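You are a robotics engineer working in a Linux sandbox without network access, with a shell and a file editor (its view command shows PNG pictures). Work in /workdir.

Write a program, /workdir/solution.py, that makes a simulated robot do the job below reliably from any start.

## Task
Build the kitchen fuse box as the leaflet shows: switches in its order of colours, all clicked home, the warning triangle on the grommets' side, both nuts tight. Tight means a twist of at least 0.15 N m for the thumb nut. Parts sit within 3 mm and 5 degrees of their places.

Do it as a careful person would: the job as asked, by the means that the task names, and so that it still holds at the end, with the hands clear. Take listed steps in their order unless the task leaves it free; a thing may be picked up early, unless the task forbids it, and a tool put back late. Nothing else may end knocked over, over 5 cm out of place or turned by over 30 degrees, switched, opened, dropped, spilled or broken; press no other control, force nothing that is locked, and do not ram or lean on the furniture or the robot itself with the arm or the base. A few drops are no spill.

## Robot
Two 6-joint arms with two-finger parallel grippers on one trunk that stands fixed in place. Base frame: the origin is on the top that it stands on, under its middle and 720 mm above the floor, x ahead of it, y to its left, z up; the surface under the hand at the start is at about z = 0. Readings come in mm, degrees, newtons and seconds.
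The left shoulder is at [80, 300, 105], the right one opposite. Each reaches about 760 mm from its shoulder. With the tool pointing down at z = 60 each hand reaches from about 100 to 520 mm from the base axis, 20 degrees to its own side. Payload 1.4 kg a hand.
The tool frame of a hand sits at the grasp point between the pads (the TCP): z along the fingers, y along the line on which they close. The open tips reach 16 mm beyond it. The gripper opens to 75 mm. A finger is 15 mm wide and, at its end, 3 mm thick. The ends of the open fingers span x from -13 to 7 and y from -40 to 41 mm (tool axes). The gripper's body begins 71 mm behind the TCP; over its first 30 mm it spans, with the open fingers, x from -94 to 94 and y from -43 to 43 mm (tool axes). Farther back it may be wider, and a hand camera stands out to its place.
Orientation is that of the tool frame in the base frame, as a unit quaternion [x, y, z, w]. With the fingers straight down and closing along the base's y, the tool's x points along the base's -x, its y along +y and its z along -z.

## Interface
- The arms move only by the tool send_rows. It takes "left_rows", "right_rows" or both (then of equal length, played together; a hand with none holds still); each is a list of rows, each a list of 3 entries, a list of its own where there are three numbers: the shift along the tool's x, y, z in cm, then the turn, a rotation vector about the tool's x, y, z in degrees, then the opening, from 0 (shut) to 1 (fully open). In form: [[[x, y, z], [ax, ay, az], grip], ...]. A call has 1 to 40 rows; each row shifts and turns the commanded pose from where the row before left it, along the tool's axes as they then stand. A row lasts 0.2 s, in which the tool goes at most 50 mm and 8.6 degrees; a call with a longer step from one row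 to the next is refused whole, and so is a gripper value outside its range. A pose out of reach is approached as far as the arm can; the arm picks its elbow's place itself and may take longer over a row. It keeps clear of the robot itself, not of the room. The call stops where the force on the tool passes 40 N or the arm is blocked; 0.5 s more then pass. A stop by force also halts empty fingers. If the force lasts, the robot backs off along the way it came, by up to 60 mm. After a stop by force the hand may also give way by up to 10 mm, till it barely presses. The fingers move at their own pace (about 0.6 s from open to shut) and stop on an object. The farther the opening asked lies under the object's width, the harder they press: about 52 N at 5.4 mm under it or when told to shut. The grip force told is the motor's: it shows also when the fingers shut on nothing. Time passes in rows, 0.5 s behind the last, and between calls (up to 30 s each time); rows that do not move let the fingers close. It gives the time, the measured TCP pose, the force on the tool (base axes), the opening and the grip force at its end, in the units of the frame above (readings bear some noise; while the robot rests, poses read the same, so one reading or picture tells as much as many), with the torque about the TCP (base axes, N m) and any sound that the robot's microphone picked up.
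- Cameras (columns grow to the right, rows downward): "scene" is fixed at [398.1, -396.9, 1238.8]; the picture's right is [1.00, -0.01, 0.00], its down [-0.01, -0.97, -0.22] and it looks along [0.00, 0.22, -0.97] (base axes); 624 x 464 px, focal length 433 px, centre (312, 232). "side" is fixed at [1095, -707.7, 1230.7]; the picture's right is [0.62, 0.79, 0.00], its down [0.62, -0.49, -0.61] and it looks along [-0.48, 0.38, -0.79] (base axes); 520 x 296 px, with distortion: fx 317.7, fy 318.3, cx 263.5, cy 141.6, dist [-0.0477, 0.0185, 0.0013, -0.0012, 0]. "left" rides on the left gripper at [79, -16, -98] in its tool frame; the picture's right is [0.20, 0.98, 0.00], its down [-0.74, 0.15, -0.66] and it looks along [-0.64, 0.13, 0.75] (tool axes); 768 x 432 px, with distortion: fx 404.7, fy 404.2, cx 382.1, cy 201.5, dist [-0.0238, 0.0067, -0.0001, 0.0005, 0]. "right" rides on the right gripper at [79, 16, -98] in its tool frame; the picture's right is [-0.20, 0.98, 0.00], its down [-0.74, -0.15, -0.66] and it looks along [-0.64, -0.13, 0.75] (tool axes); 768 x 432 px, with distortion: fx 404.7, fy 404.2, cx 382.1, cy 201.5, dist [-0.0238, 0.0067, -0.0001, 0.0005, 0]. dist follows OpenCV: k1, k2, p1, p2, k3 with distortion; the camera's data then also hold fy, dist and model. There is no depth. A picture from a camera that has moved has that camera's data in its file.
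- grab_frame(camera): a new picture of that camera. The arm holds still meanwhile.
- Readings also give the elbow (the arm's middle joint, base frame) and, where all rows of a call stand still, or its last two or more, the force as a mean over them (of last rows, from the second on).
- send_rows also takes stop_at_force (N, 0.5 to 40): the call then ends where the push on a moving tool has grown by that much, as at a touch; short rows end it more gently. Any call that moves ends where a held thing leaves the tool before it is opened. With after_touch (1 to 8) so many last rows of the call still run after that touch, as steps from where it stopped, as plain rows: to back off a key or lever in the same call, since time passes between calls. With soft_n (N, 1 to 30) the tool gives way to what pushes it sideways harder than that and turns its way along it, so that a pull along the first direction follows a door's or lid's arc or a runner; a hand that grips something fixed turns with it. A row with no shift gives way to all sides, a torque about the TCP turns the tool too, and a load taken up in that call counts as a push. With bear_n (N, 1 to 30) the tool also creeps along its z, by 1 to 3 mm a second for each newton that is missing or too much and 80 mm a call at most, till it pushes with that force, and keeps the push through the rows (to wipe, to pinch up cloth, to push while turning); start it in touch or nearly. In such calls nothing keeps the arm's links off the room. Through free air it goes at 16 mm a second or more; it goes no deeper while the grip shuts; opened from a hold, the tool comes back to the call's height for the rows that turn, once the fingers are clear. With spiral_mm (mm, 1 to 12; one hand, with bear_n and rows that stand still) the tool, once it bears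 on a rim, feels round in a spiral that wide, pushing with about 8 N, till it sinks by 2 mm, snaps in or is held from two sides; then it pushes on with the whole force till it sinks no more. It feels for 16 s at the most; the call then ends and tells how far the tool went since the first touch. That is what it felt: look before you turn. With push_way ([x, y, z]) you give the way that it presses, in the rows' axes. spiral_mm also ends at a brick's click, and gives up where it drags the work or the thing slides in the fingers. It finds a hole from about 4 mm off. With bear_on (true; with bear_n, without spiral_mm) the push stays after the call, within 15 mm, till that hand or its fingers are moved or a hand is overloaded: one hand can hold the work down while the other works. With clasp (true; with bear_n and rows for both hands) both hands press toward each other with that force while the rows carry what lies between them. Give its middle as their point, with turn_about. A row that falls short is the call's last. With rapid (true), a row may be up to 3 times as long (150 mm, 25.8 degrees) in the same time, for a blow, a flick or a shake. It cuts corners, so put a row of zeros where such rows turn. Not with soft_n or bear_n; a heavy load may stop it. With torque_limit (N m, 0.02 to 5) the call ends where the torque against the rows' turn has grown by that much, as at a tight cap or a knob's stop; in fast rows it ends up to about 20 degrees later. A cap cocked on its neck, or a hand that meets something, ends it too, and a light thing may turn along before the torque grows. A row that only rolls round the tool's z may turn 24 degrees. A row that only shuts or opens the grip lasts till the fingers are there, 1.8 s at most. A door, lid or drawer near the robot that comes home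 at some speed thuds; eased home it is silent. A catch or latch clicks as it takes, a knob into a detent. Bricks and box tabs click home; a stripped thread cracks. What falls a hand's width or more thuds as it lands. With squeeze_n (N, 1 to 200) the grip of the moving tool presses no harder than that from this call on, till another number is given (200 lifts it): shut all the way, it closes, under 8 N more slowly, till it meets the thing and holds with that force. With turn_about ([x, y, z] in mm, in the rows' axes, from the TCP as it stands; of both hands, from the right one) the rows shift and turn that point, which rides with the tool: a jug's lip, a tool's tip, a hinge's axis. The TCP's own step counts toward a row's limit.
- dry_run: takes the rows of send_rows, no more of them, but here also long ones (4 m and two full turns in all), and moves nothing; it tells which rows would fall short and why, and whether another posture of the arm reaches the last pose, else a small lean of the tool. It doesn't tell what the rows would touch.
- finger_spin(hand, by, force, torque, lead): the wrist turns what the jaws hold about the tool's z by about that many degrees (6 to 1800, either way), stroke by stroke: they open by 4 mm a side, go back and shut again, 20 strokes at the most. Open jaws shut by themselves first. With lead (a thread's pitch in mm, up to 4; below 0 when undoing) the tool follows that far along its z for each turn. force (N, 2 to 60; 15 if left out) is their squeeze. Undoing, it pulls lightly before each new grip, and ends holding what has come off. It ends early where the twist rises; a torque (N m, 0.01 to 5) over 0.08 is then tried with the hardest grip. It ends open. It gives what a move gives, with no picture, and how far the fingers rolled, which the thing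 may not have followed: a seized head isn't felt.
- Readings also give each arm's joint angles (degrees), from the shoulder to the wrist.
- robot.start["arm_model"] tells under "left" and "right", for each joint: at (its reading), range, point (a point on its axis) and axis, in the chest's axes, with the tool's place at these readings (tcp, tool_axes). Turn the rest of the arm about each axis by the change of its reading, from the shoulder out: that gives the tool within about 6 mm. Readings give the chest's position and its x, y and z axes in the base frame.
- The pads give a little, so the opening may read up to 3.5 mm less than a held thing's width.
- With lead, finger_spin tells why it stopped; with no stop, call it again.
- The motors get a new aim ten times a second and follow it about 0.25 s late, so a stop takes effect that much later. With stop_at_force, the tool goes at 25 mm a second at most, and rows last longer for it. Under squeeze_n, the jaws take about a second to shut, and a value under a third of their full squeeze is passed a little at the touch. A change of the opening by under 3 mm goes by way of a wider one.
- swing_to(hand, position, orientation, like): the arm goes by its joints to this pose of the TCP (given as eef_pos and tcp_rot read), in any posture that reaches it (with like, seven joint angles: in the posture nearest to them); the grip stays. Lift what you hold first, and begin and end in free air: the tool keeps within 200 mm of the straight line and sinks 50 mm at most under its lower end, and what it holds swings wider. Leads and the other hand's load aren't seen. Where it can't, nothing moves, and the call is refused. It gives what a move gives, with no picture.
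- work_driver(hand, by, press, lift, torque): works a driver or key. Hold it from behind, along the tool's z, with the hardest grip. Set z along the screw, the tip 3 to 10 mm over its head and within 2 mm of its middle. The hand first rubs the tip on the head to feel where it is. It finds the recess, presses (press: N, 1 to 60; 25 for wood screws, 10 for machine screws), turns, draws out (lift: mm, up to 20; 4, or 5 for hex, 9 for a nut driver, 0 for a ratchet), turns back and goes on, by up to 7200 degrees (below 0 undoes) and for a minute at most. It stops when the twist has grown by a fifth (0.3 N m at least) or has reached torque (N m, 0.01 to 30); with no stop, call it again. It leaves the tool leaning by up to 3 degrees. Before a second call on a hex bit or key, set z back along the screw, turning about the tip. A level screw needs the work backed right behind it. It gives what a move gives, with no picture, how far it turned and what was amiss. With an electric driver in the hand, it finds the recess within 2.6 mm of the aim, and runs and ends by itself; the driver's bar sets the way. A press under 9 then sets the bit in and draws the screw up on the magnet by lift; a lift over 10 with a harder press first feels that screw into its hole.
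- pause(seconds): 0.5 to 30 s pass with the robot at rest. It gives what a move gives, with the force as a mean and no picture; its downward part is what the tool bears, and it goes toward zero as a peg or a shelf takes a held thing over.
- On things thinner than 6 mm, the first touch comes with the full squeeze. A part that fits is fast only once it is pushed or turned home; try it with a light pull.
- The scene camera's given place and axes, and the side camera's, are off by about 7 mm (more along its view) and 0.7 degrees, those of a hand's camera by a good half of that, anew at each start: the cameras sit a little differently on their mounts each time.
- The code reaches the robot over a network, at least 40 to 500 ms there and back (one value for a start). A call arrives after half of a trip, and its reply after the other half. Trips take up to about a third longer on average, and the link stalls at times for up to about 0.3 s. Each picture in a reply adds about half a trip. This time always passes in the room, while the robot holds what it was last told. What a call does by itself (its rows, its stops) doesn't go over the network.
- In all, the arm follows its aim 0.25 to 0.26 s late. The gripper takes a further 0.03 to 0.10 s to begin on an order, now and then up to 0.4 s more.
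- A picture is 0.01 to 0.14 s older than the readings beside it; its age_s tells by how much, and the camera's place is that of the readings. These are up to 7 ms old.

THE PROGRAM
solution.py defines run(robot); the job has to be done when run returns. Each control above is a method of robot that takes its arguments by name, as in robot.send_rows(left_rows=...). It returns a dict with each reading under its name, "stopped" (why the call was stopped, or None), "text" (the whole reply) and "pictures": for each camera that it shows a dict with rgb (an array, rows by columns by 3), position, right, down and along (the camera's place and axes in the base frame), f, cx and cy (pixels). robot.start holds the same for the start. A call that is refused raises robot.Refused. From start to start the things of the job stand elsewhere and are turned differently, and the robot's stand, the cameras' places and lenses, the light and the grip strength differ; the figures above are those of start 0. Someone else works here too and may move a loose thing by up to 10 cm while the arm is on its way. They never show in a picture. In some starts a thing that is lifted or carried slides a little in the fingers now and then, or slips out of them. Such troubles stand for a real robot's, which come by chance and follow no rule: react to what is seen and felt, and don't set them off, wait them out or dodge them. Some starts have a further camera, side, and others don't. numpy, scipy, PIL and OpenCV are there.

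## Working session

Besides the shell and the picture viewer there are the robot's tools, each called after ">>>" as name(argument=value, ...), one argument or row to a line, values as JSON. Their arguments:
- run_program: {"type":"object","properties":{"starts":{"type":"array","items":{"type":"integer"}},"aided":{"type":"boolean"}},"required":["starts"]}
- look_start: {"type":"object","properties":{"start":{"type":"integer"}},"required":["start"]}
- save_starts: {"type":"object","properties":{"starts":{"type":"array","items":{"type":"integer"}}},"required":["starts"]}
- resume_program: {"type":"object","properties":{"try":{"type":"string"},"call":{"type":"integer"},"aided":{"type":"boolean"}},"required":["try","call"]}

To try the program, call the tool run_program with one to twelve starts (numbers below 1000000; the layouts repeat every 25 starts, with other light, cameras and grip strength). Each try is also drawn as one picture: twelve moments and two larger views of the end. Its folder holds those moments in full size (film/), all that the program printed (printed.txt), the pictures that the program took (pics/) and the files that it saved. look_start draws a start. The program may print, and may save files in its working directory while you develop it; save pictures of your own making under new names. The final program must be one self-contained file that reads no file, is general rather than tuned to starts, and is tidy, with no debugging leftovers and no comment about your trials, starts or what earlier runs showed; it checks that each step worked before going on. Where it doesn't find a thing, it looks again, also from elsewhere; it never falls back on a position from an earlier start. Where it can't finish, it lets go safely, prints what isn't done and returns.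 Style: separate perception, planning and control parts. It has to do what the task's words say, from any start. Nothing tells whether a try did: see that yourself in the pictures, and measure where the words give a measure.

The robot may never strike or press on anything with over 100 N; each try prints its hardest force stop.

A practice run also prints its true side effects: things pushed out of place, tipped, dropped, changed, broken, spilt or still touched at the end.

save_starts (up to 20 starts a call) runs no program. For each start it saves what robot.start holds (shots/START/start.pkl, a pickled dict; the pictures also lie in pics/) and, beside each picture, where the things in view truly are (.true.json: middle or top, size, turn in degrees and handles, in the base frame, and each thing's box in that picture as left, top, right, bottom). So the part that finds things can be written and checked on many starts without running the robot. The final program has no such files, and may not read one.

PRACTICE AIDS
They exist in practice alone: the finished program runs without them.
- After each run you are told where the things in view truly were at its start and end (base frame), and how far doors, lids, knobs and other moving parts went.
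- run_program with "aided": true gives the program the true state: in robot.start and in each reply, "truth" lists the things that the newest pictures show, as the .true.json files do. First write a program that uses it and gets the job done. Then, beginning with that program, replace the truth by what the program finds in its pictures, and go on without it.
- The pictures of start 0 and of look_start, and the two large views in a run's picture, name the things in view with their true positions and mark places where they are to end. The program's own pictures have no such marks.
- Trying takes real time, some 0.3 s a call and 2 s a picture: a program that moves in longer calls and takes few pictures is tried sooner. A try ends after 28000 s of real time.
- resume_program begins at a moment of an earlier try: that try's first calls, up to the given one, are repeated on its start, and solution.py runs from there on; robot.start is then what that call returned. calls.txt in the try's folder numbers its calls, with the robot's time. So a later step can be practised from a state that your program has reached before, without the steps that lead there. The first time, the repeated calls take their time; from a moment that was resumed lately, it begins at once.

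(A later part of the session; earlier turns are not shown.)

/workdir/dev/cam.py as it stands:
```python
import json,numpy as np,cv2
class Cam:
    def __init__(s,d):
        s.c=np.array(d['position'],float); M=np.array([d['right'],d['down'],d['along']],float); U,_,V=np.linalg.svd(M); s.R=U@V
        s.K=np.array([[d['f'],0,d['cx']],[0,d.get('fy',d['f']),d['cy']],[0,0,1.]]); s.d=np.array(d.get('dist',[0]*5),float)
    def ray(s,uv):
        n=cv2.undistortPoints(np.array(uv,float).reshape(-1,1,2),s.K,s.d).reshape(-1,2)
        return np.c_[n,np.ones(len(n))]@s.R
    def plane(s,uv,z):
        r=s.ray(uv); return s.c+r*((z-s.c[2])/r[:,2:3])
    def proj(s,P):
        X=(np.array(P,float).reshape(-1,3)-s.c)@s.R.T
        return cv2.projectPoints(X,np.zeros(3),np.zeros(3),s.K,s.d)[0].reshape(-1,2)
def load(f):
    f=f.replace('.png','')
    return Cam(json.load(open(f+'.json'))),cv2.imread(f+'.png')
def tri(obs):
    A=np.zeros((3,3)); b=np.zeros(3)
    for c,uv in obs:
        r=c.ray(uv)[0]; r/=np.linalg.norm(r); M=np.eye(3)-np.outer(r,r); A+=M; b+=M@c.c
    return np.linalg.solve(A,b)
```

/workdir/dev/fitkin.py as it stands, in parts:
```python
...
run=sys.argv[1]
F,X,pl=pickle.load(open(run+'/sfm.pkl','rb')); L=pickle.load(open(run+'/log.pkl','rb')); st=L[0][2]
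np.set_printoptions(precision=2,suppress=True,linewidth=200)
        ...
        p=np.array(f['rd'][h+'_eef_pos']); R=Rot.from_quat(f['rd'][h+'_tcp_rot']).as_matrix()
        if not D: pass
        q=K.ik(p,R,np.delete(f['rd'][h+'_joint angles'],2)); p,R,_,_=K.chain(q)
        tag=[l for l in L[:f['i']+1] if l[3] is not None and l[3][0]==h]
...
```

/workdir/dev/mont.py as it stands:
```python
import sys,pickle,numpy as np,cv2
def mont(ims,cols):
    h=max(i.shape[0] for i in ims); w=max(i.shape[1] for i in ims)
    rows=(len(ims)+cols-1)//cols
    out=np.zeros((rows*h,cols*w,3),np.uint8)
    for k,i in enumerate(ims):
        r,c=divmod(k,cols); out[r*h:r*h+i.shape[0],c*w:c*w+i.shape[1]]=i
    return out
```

```bash
cd /workdir/dev; python3 - <<'E'
s=open('fitkin.py').read()
s=s.replace("        if not D: pass\n","        c0=Cam(st['pictures'][h]); p0=np.array(st[h+'_eef_pos']); R0=Rot.from_quat(st[h+'_tcp_rot']).as_matrix(); R=f['cam'].R.T@c0.R@R0; p1=f['cam'].c-R@R0.T@(c0.c-p0); cr=p1-p; p=p1\n")
s=s.replace("e=e))","e=e,cr=cr))")
s+="    for d,x in zip(D,r): print(d['f']['i'],[int(a) for a in d['f']['n']],x/[1,1,1,3,3,3],'lag',d['e'],'creep',d['cr'].round(1))\n"
open('fitkin.py','w').write(s)
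E
python3 fitkin.py ../runs/005_start0
```

```text
right 33 [ 77.29  17.21 -98.06] [0.   0.   0.01]
off rms [0.63 0.95 1.47 0.27 0.27 0.47] 
  dq [ 0.73 -0.23  0.23 -3.11 -0.7   2.05] cam [ 0.62  2.77 -4.45 -0.12  0.24 -0.  ] G [ 3.41 10.54 -0.3   0.88] []
off+grav rms [0.57 0.93 1.22 0.27 0.29 0.47] 
  dq [ 0.76 -0.92  0.81 -2.2  -0.71  1.97] cam [ 0.35  2.81 -0.43 -0.09  0.19 -0.01] G [ 2.71  9.54 -0.2   0.7 ] [ 0.08 -0.24  0.33]
off+grav+bl rms [0.56 0.85 1.28 0.2  0.25 0.41] 
  dq [ 0.78 -0.88  0.78 -2.06 -0.75  1.95] cam [ 0.3   2.72  0.66 -0.09  0.16 -0.  ] G [ 3.25  9.24 -0.23  0.6 ] [ 0.07 -0.27  0.24 -0.11 -0.03 -0.07 -0.14  0.18 -0.13]
[ 0.    5.97  4.95 -0.05  0.04 -0.  ] [0.   2.45 0.18 0.19 0.21 0.  ]
0 [0, 222] [-0.68 -1.33 -2.96  0.15 -0.86  0.14] lag [0. 0. 0. 0. 0. 0.] creep [ 0. -0. -0.]
3 [0, 237] [ 0.29 -0.44  0.81 -0.    0.1  -0.06] lag [ 0.35 -1.76  1.16  0.67  0.8   0.38] creep [ 0.5 -0.2 -0.1]
5 [0, 293] [ 0.01  0.38 -0.21  0.13 -0.16 -0.23] lag [-0.22 -0.43 -0.32  0.76  0.8  -1.04] creep [ 1.9 -1.1  0.3]
7 [19, 189] [-0.47 -0.09  1.04  0.04 -0.06 -0.39] lag [ 0.35  0.13 -0.81  0.8   0.79 -0.96] creep [3.4 0.2 0.1]
9 [0, 278] [ 0.36 -0.33  2.22 -0.06  0.26  0.22] lag [ 0.47 -0.15  0.02  0.75  0.88  1.22] creep [-0.1  1.  -0.1]
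11 [23, 203] [ 0.19  0.55  0.78 -0.07  0.19  0.06] lag [-0.36  0.57 -0.76  0.9   0.84  0.64] creep [-0.   1.9  0.1]
14 [17, 165] [-0.62 -0.27  1.48 -0.48  0.08 -0.15] lag [ 0.9  -1.    0.97 -1.39  0.84  0.69] creep [ 1.7  0.2 -0.7]
16 [21, 97] [-0.34 -0.13  0.53 -0.12  0.12 -0.01] lag [-0.39 -0.54  0.61  0.97  0.65  0.  ] creep [ 0.  -0.6 -0.2]
18 [28, 190] [-0.51 -0.09 -0.15 -0.25 -0.16 -0.18] lag [ 0.62  0.88 -0.95 -1.19  0.83  0.28] creep [ 1.6 -0.1  0.6]
20 [0, 446] [-0.26  0.18  0.32  0.12 -0.23  0.16] lag [-0.1   1.1  -1.07  1.41  0.64 -0.54] creep [ 0.2 -0.8  0.6]
22 [0, 329] [ 0.02 -0.42  0.4   0.03 -0.15  0.07] lag [-0.12 -1.62  1.14 -1.54  0.48 -0.59] creep [ 1.2 -0.8 -0.5]
24 [0, 302] [-0.13 -0.08  0.59 -0.   -0.17 -0.04] lag [ 0.14  0.93 -0.9  -0.36  0.64  0.31] creep [ 0.9 -0.2  0.2]
26 [0, 289] [ 0.56 -0.79 -0.01  0.06 -0.09  0.16] lag [-0.09 -1.58  1.07 -1.43  0.35 -0.31] creep [ 0.7 -0.5 -0.2]
28 [0, 197] [ 0.89  0.32  0.84 -0.12 -0.03  0.14] lag [ 0.24  0.94 -1.33 -0.69  0.47  0.67] creep [0.  1.8 0.1]
30 [15, 73] [ 0.94  0.18  2.22  0.14 -0.01  0.35] lag [-0.86 -0.82  0.72 -0.46  0.44  0.71] creep [-0.7  1.2 -0.9]
32 [0, 192] [-0.24 -0.93  0.2   0.12 -0.25 -0.39] lag [ 0.79  0.42 -0.29 -0.52  0.5  -0.72] creep [4.1 0.6 0.4]
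34 [69, 0] [ 0.04  0.6   0.36 -0.28 -0.05 -0.22] lag [ 0.76 -1.77  1.57 -1.31  0.67 -0.39] creep [ 2.7  0.9 -0.1]
37 [100, 40] [-0.32 -0.66  0.35  0.14  0.2   0.03] lag [-2.86 -1.22  2.43 -2.53 -0.15 -0.9 ] creep [ 1.4  0.2 -0.6]
39 [90, 40] [ 0.67 -0.43 -0.46  0.03 -0.06  0.28] lag [  9.76  -5.25   4.95  -0.77  -0.16 -47.42] creep [-0.6  0.4  0.2]
41 [154, 0] [-0.25  0.85 -1.   -0.24  0.14  0.79] lag [  0.38   9.1   -2.85  -4.61  -0.26 -54.05] creep [1.7 2.3 0.1]
43 [145, 0] [-0.16 -0.48 -1.66 -0.11  0.22  0.13] lag [ -4.36   1.38   1.15  -0.93  -0.26 -14.24] creep [1.5 2.5 0. ]
45 [50, 0] [-0.21  0.35  0.11  0.09 -0.17  0.01] lag [ 3.32  1.5  -0.65 -2.23 -0.16 -7.64] creep [ 1.6  2.5 -0. ]
47 [85, 0] [ 1.07 -0.06  0.1   0.06 -0.24 -0.73] lag [ 4.62  1.5  -0.43 -2.31 -0.14 -8.16] creep [-0.3  2.1 -0. ]
49 [57, 0] [ 0.3   0.83 -0.44  0.05 -0.16 -0.63] lag [ 5.36  0.45  0.79 -2.11 -0.09 -7.46] creep [-0.6  0.3 -0. ]
51 [0, 44] [-0.71  1.69  4.1  -0.1   0.5  -1.03] lag [ 5.11 -2.84  3.81 -2.45 -0.14 -7.47] creep [ 0.6 -1.1  0.1]
53 [70, 0] [ 1.24 -0.53 -0.58  0.17 -0.1   0.23] lag [ 3.02  1.72 -0.11 -2.75 -0.4  -7.69] creep [-0.4  0.1 -0.3]
55 [124, 0] [-0.21 -0.03 -0.63  0.24 -0.09  0.66] lag [ 3.78  4.64 -3.59 -2.65 -0.37 -5.72] creep [ 0.3  2.  -0.2]
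57 [65, 0] [-0.53  1.1  -1.12  0.36 -0.07  0.69] lag [ 3.35  3.92 -2.21 -2.63 -0.38 -6.04] creep [1.5 2.2 0.1]
59 [131, 0] [-0.74 -0.04 -1.34 -0.04 -0.23  0.09] lag [ 6.74  4.79 -5.56  2.29 -0.32 -3.99] creep [-0.2  3.4  0.2]
61 [79, 0] [ 0.28  0.18 -0.83  0.09 -0.22 -0.68] lag [ 7.28  4.02 -4.27  1.7  -0.29 -5.44] creep [-0.8  1.3 -0.2]
63 [60, 0] [ 0.25  0.4  -1.36  0.04 -0.26 -0.69] lag [ 7.2   0.05 -0.35 -0.91 -0.33 -5.54] creep [-0.  -0.6 -0.1]
65 [57, 16] [-0.81 -2.17 -1.    0.08 -0.22  0.37] lag [ 6.71 -1.9   0.16 -0.13 -0.44 -3.53] creep [-0.7  2.   0.1]
67 [0, 46] [ 1.02  2.72 -0.84 -0.65  0.41 -0.36] lag [ 6.98 -1.16  5.76 -5.09 -0.77 -3.32] creep [ 1.8 -0.6  1.4]
left 24 [ 78.43 -17.63 -97.81] [0. 0. 0.]
off rms [1.11 0.74 1.33 0.56 0.33 0.55] 
  dq [-0.62  0.14  0.59 -0.62 -0.61 -3.95] cam [-0.4   2.2   0.98 -0.01 -0.19  0.02] G [ 1.87 11.8  -1.21 -0.25] []
off+grav rms [1.05 0.72 1.37 0.52 0.38 0.55] 
  dq [-0.73  0.35  1.74 -0.57 -0.56 -3.92] cam [-0.31  2.26  1.03  0.08 -0.17  0.02] G [ 2.7  11.52 -1.07 -0.24] [-0.03 -0.25  0.4 ]
off+grav+bl rms [0.89 0.72 1.3  0.43 0.33 0.31] 
  dq [-0.41  0.27  1.85 -0.46 -0.75 -4.13] cam [-0.52  2.18  1.68  0.16 -0.14  0.03] G [ 1.1  12.2  -1.39 -0.2 ] [-0.02 -0.3  -0.35 -0.17 -0.06 -0.07 -0.27  0.32 -0.37]
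[ 0.    4.86  4.92 -0.09  0.06 -0.  ] [0.   3.34 0.14 0.11 0.2  0.  ]
0 [37, 73] [ 0.7   0.46  0.94 -0.24 -0.25  0.03] lag [0. 0. 0. 0. 0. 0.] creep [0. 0. 0.]
75 [0, 112] [ 0.18  0.12  1.35 -0.58 -0.14 -0.16] lag [ 0.44 -1.32  1.17  0.66  1.08 -0.7 ] creep [-0.9  0.5 -0.5]
77 [13, 106] [-0.16  0.66 -0.06 -0.46  0.01 -0.19] lag [ 0.43  1.17 -0.65  0.85  1.06 -0.78] creep [0.1 0.1 1.6]
79 [43, 0] [ 0.11  0.47  1.78 -0.74 -0.05 -0.02] lag [-0.54 -0.55  0.55 -0.2   1.    1.24] creep [-0.5 -0.7  0.2]
83 [0, 49] [-0.68  1.06  1.72 -0.19  0.13 -0.01] lag [ 0.57  1.02 -0.59  0.6   0.78 -1.02] creep [ 2.  -0.4  0.1]
89 [0, 87] [ 0.04 -0.13  0.54 -0.24 -0.15 -0.12] lag [-0.73  1.05 -1.    0.11  0.72  1.17] creep [ 0.7 -0.6  0.2]
91 [0, 58] [-0.03  0.05  0.72 -0.37 -0.08 -0.1 ] lag [-0.62  0.82 -0.73  0.45  0.7   1.36] creep [ 0.4 -0.2  0.2]
99 [0, 124] [-0.67 -0.02 -0.42  0.36  0.46  0.36] lag [ 0.58  1.57 -1.56  1.26  1.   -1.13] creep [-0.1  1.  -0.1]
101 [0, 81] [-1.92 -0.65 -0.59  0.56  0.22  0.48] lag [ 0.65  1.18 -0.63  0.7   0.99 -1.17] creep [1.4 0.2 0.3]
103 [0, 74] [-1.32 -0.92 -1.14  0.56 -0.21  0.43] lag [ 0.53 -1.3   1.72 -0.59  0.95 -1.2 ] creep [ 1.9 -0.9 -0.2]
105 [46, 16] [-0.47  0.15 -2.52  0.34 -0.22  0.16] lag [ 0.49 -2.77  2.04 -1.31  0.8  -1.34] creep [ 0.8 -2.5  0.1]
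108 [12, 55] [ 1.31 -0.44 -2.04 -0.05 -0.67  0.35] lag [-0.47 -0.62  0.76  0.9   0.01  0.65] creep [-0.8  0.3  0. ]
110 [0, 53] [-0.28 -0.39 -2.62 -0.3  -0.92  0.35] lag [ 0.28 -1.29  1.02  1.    0.03 -1.67] creep [1.1 0.4 0.3]
112 [0, 66] [ 0.97  0.24  2.41 -0.3  -0.17  0.01] lag [-0.33 -0.61  0.72  0.76 -0.06  1.71] creep [-0.5 -0.7  0.1]
115 [46, 0] [ 0.76  0.67  1.4   0.02  0.07 -0.06] lag [-0.38  0.67  0.9  -1.26  0.61 -0.63] creep [ 3.5 -1.9 -0.6]
120 [88, 0] [ 1.21  1.4   0.37  1.08 -0.16 -0.24] lag [ 0.85  0.48  0.91 -1.16  0.74 -0.61] creep [ 2.  -4.  -0.6]
122 [106, 0] [ 0.63 -0.09 -0.89  0.2  -0.19 -0.11] lag [-0.22 -1.07  0.71 -0.26  0.74  1.67] creep [ 0.4 -0.4 -0. ]
126 [243, 0] [ 1.65 -0.48 -0.99  0.2  -0.37 -0.15] lag [  7.49   3.01  -2.7   -1.28   0.71 -40.26] creep [ 1.6 -0.8  0.6]
128 [239, 0] [ 1.56  1.4  -0.02  0.75 -0.25 -0.22] lag [ 12.21  -4.61   2.67   1.01   0.7  -85.2 ] creep [ 1.4 -0.7  0.5]
132 [64, 0] [-0.66 -0.63 -0.21 -0.09 -0.24 -0.19] lag [-50.5   74.71 -83.29 -17.14   0.7  -70.32] creep [-0.4  0.4  0.2]
134 [66, 0] [-0.32 -1.58 -0.47  0.36 -0.4   0.86] lag [-47.98  62.79 -79.41  -8.21   2.56 -71.69] creep [ 1.5  0.2 -0.1]
136 [161, 0] [-0.35  0.27 -1.06  0.21 -0.62 -0.67] lag [-57.16  72.76 -75.02 -21.53  -1.13 -33.5 ] creep [-0.6  0.3  0.3]
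138 [188, 0] [-0.78 -0.47  0.58 -0.06 -0.02 -0.12] lag [-63.19  67.89 -64.71 -17.09   0.67 -80.04] creep [-0.6 -0.   0.2]
140 [182, 0] [-0.61 -0.9   0.29 -0.03 -0.04 -0.04] lag [ -58.58   66.21  -57.95  -22.05    2.15 -144.51] creep [-0.7  0.3  0.5]
```

```bash
cd /workdir/dev; cat > crop.py <<'E'
import pickle,sys,numpy as np,cv2
from cam import *
from mont import mont
def loadF(run='../runs/005_start0'): return pickle.load(open(run+'/sfm.pkl','rb'))[0]
def look(f,P,half,n=460,up=(0,0,1)):
    """virtual pinhole view centred on P; returns img, Cam"""
    c=f['true']; z=np.array(P,float)-c.c; d=np.linalg.norm(z); z/=d; x=np.cross(z,up); x/=np.linalg.norm(x); y=np.cross(z,x)
    v=Cam(dict(position=c.c,right=x,down=y,along=z,f=n/2*d/half,cx=n/2,cy=n/2))
    g=np.stack(np.meshgrid(np.arange(n),np.arange(n)),-1).reshape(-1,2)
    r=np.c_[(g-n/2)/v.K[0,0],np.ones(n*n)]@v.R@c.R.T
    xx=r[:,0]/r[:,2]; yy=r[:,1]/r[:,2]; r2=xx*xx+yy*yy; k=1+c.d[0]*r2+c.d[1]*r2*r2
    u=(xx*k+2*c.d[2]*xx*yy+c.d[3]*(r2+2*xx*xx))*c.K[0,0]+c.K[0,2]; w=(yy*k+c.d[2]*(r2+2*yy*yy)+2*c.d[3]*xx*yy)*c.K[1,1]+c.K[1,2]
    im=cv2.remap(f['rgb'][:,:,::-1],u.reshape(n,n).astype(np.float32),w.reshape(n,n).astype(np.float32),cv2.INTER_CUBIC)
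    return im,v
def bright(im,t=230,g=0.85):
    return np.clip(255*(im/np.percentile(im,99.5)*t/255)**g,0,255).astype(np.uint8)
def sheet(F,ids,P,half,out,n=460,cols=4,draw=None):
    ims=[]
    for k in ids:
        im,v=look(F[k],P,half,n); im=bright(im)
        if draw: draw(im,v)
        cv2.putText(im,str(k),(5,20),0,0.7,(0,255,255),2); ims.append(im)
    cv2.imwrite(out,mont(ims,cols))
def rect(f,O,U,V,ur,vr,s=6,grid=10):
    c=f['true']; u=np.arange(ur[0],ur[1],1/s); v=np.arange(vr[1],vr[0],-1/s); A,B=np.meshgrid(u,v)
    P=np.array(O)+A[...,None]*np.array(U)+B[...,None]*np.array(V)
    r=(P.reshape(-1,3)-c.c)@c.R.T
    xx=r[:,0]/r[:,2]; yy=r[:,1]/r[:,2]; r2=xx*xx+yy*yy; k=1+c.d[0]*r2+c.d[1]*r2*r2
    uu=(xx*k+2*c.d[2]*xx*yy+c.d[3]*(r2+2*xx*xx))*c.K[0,0]+c.K[0,2]; w=(yy*k+c.d[2]*(r2+2*yy*yy)+2*c.d[3]*xx*yy)*c.K[1,1]+c.K[1,2]
    im=bright(cv2.remap(f['rgb'][:,:,::-1],uu.reshape(A.shape).astype(np.float32),w.reshape(A.shape).astype(np.float32),cv2.INTER_CUBIC))
    if grid:
        o=im.copy()
        for a in range(int(np.ceil(ur[0]/grid))*grid,int(ur[1]),grid): x=int(round((a-ur[0])*s)); cv2.line(o,(x,0),(x,9999),(255,255,0),1); cv2.putText(im,str(a),(x+1,12),0,0.38,(0,255,255),1)
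        for b in range(int(np.ceil(vr[0]/grid))*grid,int(vr[1]),grid): y=int(round((vr[1]-b)*s)); cv2.line(o,(0,y),(9999,y),(255,255,0),1); cv2.putText(im,str(b),(0,y-1),0,0.38,(0,255,255),1)
        im=cv2.addWeighted(im,0.75,o,0.25,0)
    return im
E
python3 - <<'E'
from crop import *
F=loadF()
sheet(F,[2,4,6,7,8,15],(325,-175,20),125,'../view/a.png',620,3)
sheet(F,[47,48,49,50,51,44,45,46],(295,-22,40),58,'../view/b.png',460,4)
E
```

```text
/workdir/dev/crop.py:16: RuntimeWarning: invalid value encountered in divide
  return np.clip(255*(im/np.percentile(im,99.5)*t/255)**g,0,255).astype(np.uint8)
/workdir/dev/crop.py:16: RuntimeWarning: invalid value encountered in cast
  return np.clip(255*(im/np.percentile(im,99.5)*t/255)**g,0,255).astype(np.uint8)
```

View /workdir/view/a.png

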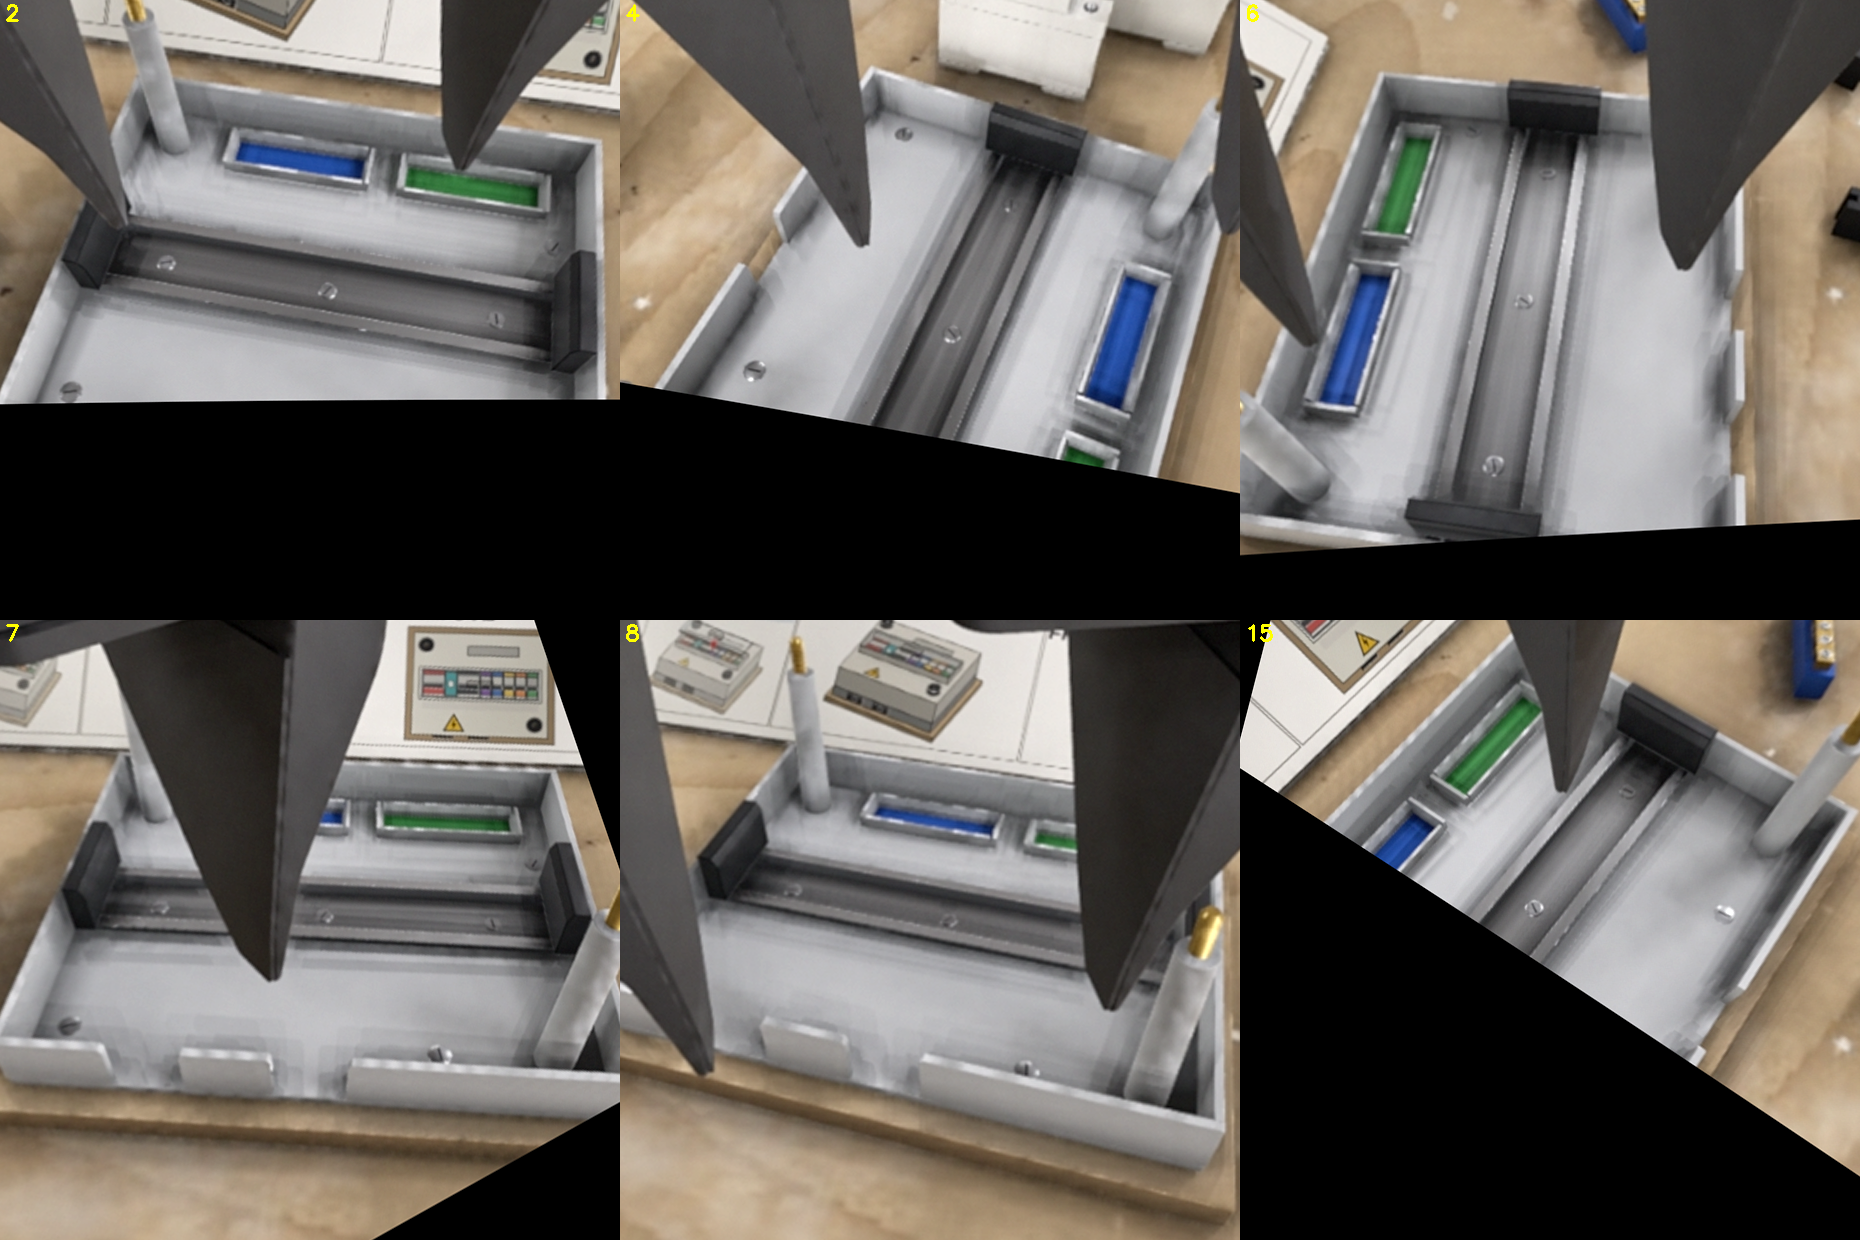

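View /workdir/view/b.png

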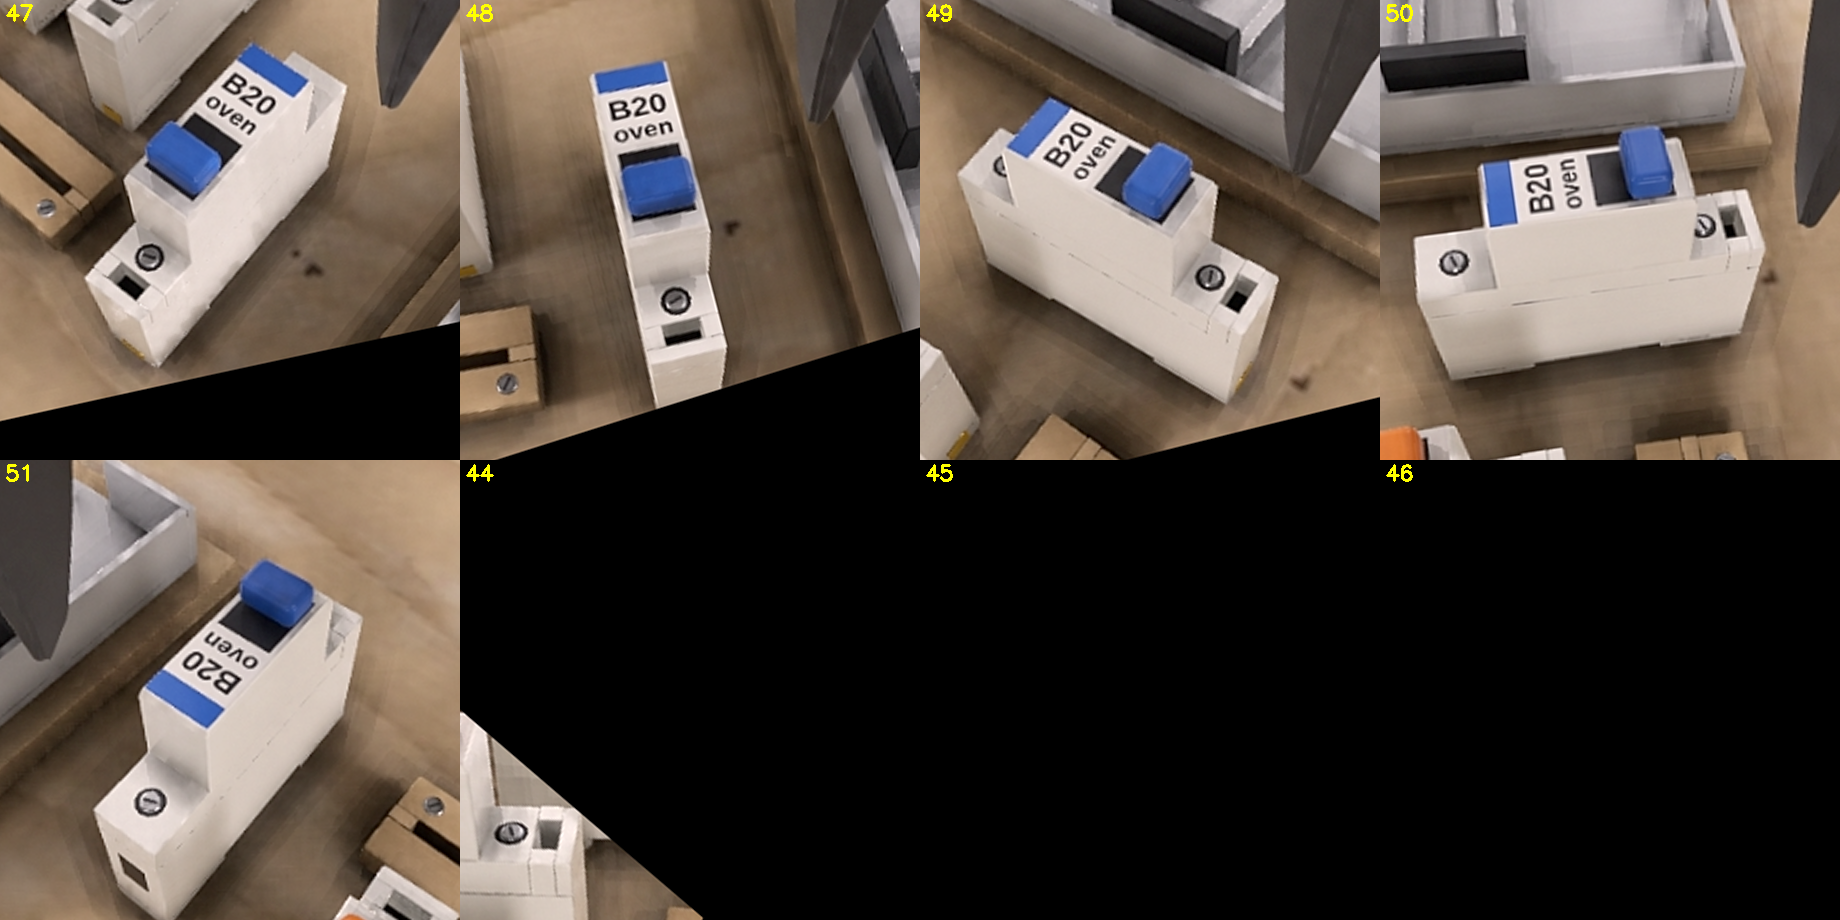

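```bash
cd /workdir/dev; cat >> crop.py <<'E'
def sheet_tri(F,ids,P,half,n,cols,pts):
    V=[look(F[k],P,half,n)[1] for k in ids]; out={}
    for name,l in pts.items():
        obs=[(V[int(y//n*cols+x//n)],(x%n,y%n)) for x,y in l]; X=tri(obs); out[name]=X
        print(name,X.round(1),'err',[round(float(np.abs(v.proj(X)[0]-uv).max()),1) for v,uv in obs])
    return out
E
python3 - <<'E'
from crop import *
F=loadF()
o=sheet_tri(F,[2,4,6,7,8,15],(325,-175,20),125,620,3,dict(
 scr_mid=[(328,291),(952,335),(1524,301),(326,917),(950,921),(1534,908)],
 scr_L=[(167,264),(1010,205),(1493,466),(161,909),(794,890)],
 scr_R=[(496,320),(1548,174),(492,923),(1628,792)],
 floor_scr=[(71,391),(904,134),(70,1026)],
 floor_scr2=[(754,370),(440,1054),(1027,1069),(1725,913)],
 FR_top=[(603,141),(1380,72),(555,770)],
 NL_top=[(871,66),(-0+2,1043)],
 NR_top=[(1225,1130),(1853,805)],
 blue_FL=[(232,128),(1172,271),(1307,413),(872,792)],
 blue_NR=[(370,184),(1078,410),(1403,262),(1000,838)],
 green_FR=[(552,173),(1397,124),(520,802)],
 green_NL=[(396,188),(1410,238),(376,829),(1467,797)],
 stopR_top_far=[(595,252),(1510,80),(572,843),(1628,684)],
 notchL_L=[(777,207),(104,1043)],
 notchR_R=[(750,265),(348,1061),(920,1056),(1745,272)],
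 mid_R=[(272,1054),(850,1031),(1742,331)],
 mid_L=[(181,1049),(762,1018),(1744,395)],
 board_NR=[(1232,1208),(1232,1208)][:1]+[(1232,1208)][:0]+[(1859,860)],
))
o=sheet_tri(F,[47,48,49,50,51],(295,-22,40),58,460,4,dict(
 scr_lever=[(149,257),(676,300),(1210,277),(1704,225)],
 scr_far=[(1454,263),(150,802)],
 nose_far_L=[(250,43),(591,74),(1052,97),(1481,163+0)][:3]+[(223,710)],
 nose_far_R=[(309,80),(667,62),(1007,150),(1490,227)][:2]+[(1052,97)],
 stripe_a=[(237,59),(596,94),(1029,158),(1516,224),(224,709)],
 stripe_b=[(297,96),(669,82),(1072,106),(1508,162),(160,670)],
 sh_near_L=[(86,272),(647,360),(1254,326),(1762,238),(362,615)],
 sh_near_R=[(140,322),(726,349),(1277,274),(1750,190)],
 sh_far_L=[(960,174),(1420,303),(141,843)],
 sh_far_R=[(346,85),(1000,128),(1414,238),(94,808)],
 bot_near_L=[(1228,403),(1741,334),(344,710)],
 bot_far_L=[(988,262),(1452,379),(165,919)],
 groove1=[(1052,298),(1530,366),(214,862)],
 groove2=[(1154,357),(1660,343),(302,762)],
 nose_near_L=[(127,172),(622,239),(1176,235),(1694,198),(330,601)],
))
E
```

```text
scr_mid [ 336.9 -180.    15.8] err [0.4, 0.8, 0.5, 1.3, 0.4, 0.8]
scr_L [ 335.1 -110.1   16. ] err [0.7, 1.2, 1.2, 1.5, 0.6]
scr_R [ 338.  -248.9   17.2] err [1.0, 1.1, 1.0, 0.3]
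floor_scr [273.  -91.8  16.1] err [0.6, 0.8, 0.8]
floor_scr2 [ 272.9 -225.9   16.8] err [0.1, 0.1, 0.5, 0.3]
FR_top [ 423.6 -282.    35.9] err [1.5, 0.5, 1.0]
NL_top [250.7 -80.8  38.1] err [3.6, 4.8]
NR_top [ 256.8 -287.1   35.2] err [3.8, 3.2]
blue_FL [ 408.4 -118.2   21.1] err [2.2, 2.0, 4.3, 1.8]
blue_NR [ 391.7 -188.7   19.7] err [2.0, 4.5, 4.1, 2.4]
green_FR [ 414.4 -266.4   21.4] err [0.5, 3.7, 3.2]
green_NL [ 389.7 -199.7   22.4] err [1.0, 1.0, 1.3, 2.5]
stopR_top_far [ 360.6 -277.1   43.6] err [0.4, 2.1, 1.7, 3.0]
notchL_L [ 246.8 -137.9   33.3] err [46.5, 66.7]
notchR_R [ 254.  -193.7   36.1] err [5.6, 1.6, 0.5, 6.7]
mid_R [ 253.7 -168.9   37.8] err [2.4, 3.6, 4.8]
mid_L [ 251.6 -140.8   39.2] err [1.1, 1.3, 0.4]
board_NR [ 241.4 -290.5   12.2] err [14.2, 10.6]
scr_lever [273.3 -15.5  49.4] err [2.2, 0.6, 1.7, 1.1]
scr_far [332.8 -11.6  47.8] err [0.3, 0.4]
nose_far_L [316.7  -6.9  81.1] err [2.8, 15.1, 29.1, 28.2]
nose_far_R [321.9 -20.5  74.3] err [4.1, 2.1, 1.4]
stripe_a [315.9  -4.4  73.2] err [3.0, 2.7, 5.1, 1.0, 2.1]
stripe_b [317.4 -20.9  73. ] err [4.9, 3.2, 4.5, 1.4, 1.4]
sh_near_L [259.9  -8.5  51.1] err [5.1, 6.0, 13.4, 2.7, 5.8]
sh_near_R [260.6 -25.   49.3] err [3.1, 2.7, 3.0, 2.7]
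sh_far_L [341.   -4.3  46.4] err [3.1, 6.8, 9.2]
sh_far_R [342.1 -19.1  48.9] err [2.3, 2.5, 1.1, 0.9]
bot_near_L [258.7  -8.1   2.7] err [1.8, 2.9, 1.1]
bot_far_L [340.7  -2.8   1.9] err [1.4, 2.4, 3.9]
groove1 [319.4  -6.   -2.4] err [0.1, 1.0, 1.1]
groove2 [282.3  -6.    5. ] err [1.7, 1.2, 1.3]
nose_near_L [278.9  -6.7  73.4] err [2.5, 5.6, 7.9, 0.9, 4.2]
```

```bash
cd /workdir/dev; cat >> crop.py <<'E'
def visible(F,P,half,maxd=330):
    out=[]
    for k,f in enumerate(F):
        c=f['true']; q=(np.array(P)-c.c)@c.R[2]
        if q<60 or sum(f['n'])<12: continue
        uv=c.proj(np.array(P)+half*0.5*np.array([[0,0,0],[1,0,0],[-1,0,0],[0,1,0],[0,-1,0.]])).astype(int)
        if (uv<0).any() or (uv>=[768,432]).any() or f['mask'][uv[:,1],uv[:,0]].mean()<0.7: continue
        d=np.linalg.norm(P-c.c)
        if d<maxd: out.append((d,k))
    return [k for d,k in sorted(out)]
E
python3 - <<'E'
from crop import *
F=loadF()
rows=[]
for name,P,half in [('surge',(448,222,35),55),('rcd',(170,305,42),62),('main',(590,152,42),62),('cart',(235,170,12),28),('comb',(94,117,5),60),('bar',(305,-397,12),38),('grom',(188,-367,10),24),('nut',(180,-450,6),20),('holder',(285,90,8),65),('win',(390,-578,5),100),('cover',(625,-480,40),130)]:
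    print(name,visible(F,P,half,420))
sheet(F,[37,38,39,40,43,45],(448,222,35),55,'../view/t1.png',310,6)
sheet(F,[52,53,54,46,37,40],(170,305,42),62,'../view/t2.png',310,6)
E
```

```text
surge [39, 38, 37, 40, 43, 45, 44, 36, 52, 47]
rcd [54, 46]
main [38, 37, 44, 36]
cart [56, 55, 57, 61, 60, 52, 59, 62, 66, 65, 64, 47, 9]
comb [58, 59, 57, 61, 60, 63, 62, 66, 65, 64]
bar [24, 23, 22, 25, 19, 18, 15, 5]
grom [19, 18, 20, 21, 26, 23, 14]
nut [27, 28, 26, 19, 18, 21, 20, 23, 22]
holder [55, 48, 57, 61, 60, 12, 58, 42, 52, 16]
win [31, 32]
cover [35, 32]/workdir/dev/crop.py:16: RuntimeWarning: invalid value encountered in divide
  return np.clip(255*(im/np.percentile(im,99.5)*t/255)**g,0,255).astype(np.uint8)
/workdir/dev/crop.py:16: RuntimeWarning: invalid value encountered in cast
  return np.clip(255*(im/np.percentile(im,99.5)*t/255)**g,0,255).astype(np.uint8)
```

```bash
cd /workdir/dev; python3 - <<'E'
from crop import *
F=loadF()
S=[([39,38,37,40,43],(448,222,35),55),([58,59,57,61,63],(94,117,5),58),([56,55,57],(235,170,12),28),([55,48],(285,90,8),65),([24,23,22,25],(305,-397,12),38),([54],(170,305,42),62),([19,20,26],(188,-367,10),24),([27,26],(180,-450,6),20)]
ims=[]
for ids,P,half in S:
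    for k in ids:
        im,v=look(F[k],P,half,372); im=bright(im,g=0.7); cv2.putText(im,str(k),(5,20),0,0.7,(0,255,255),2); ims.append(im)
cv2.imwrite('../view/a.png',mont(ims,5))
E
```

```text
(no output)
```

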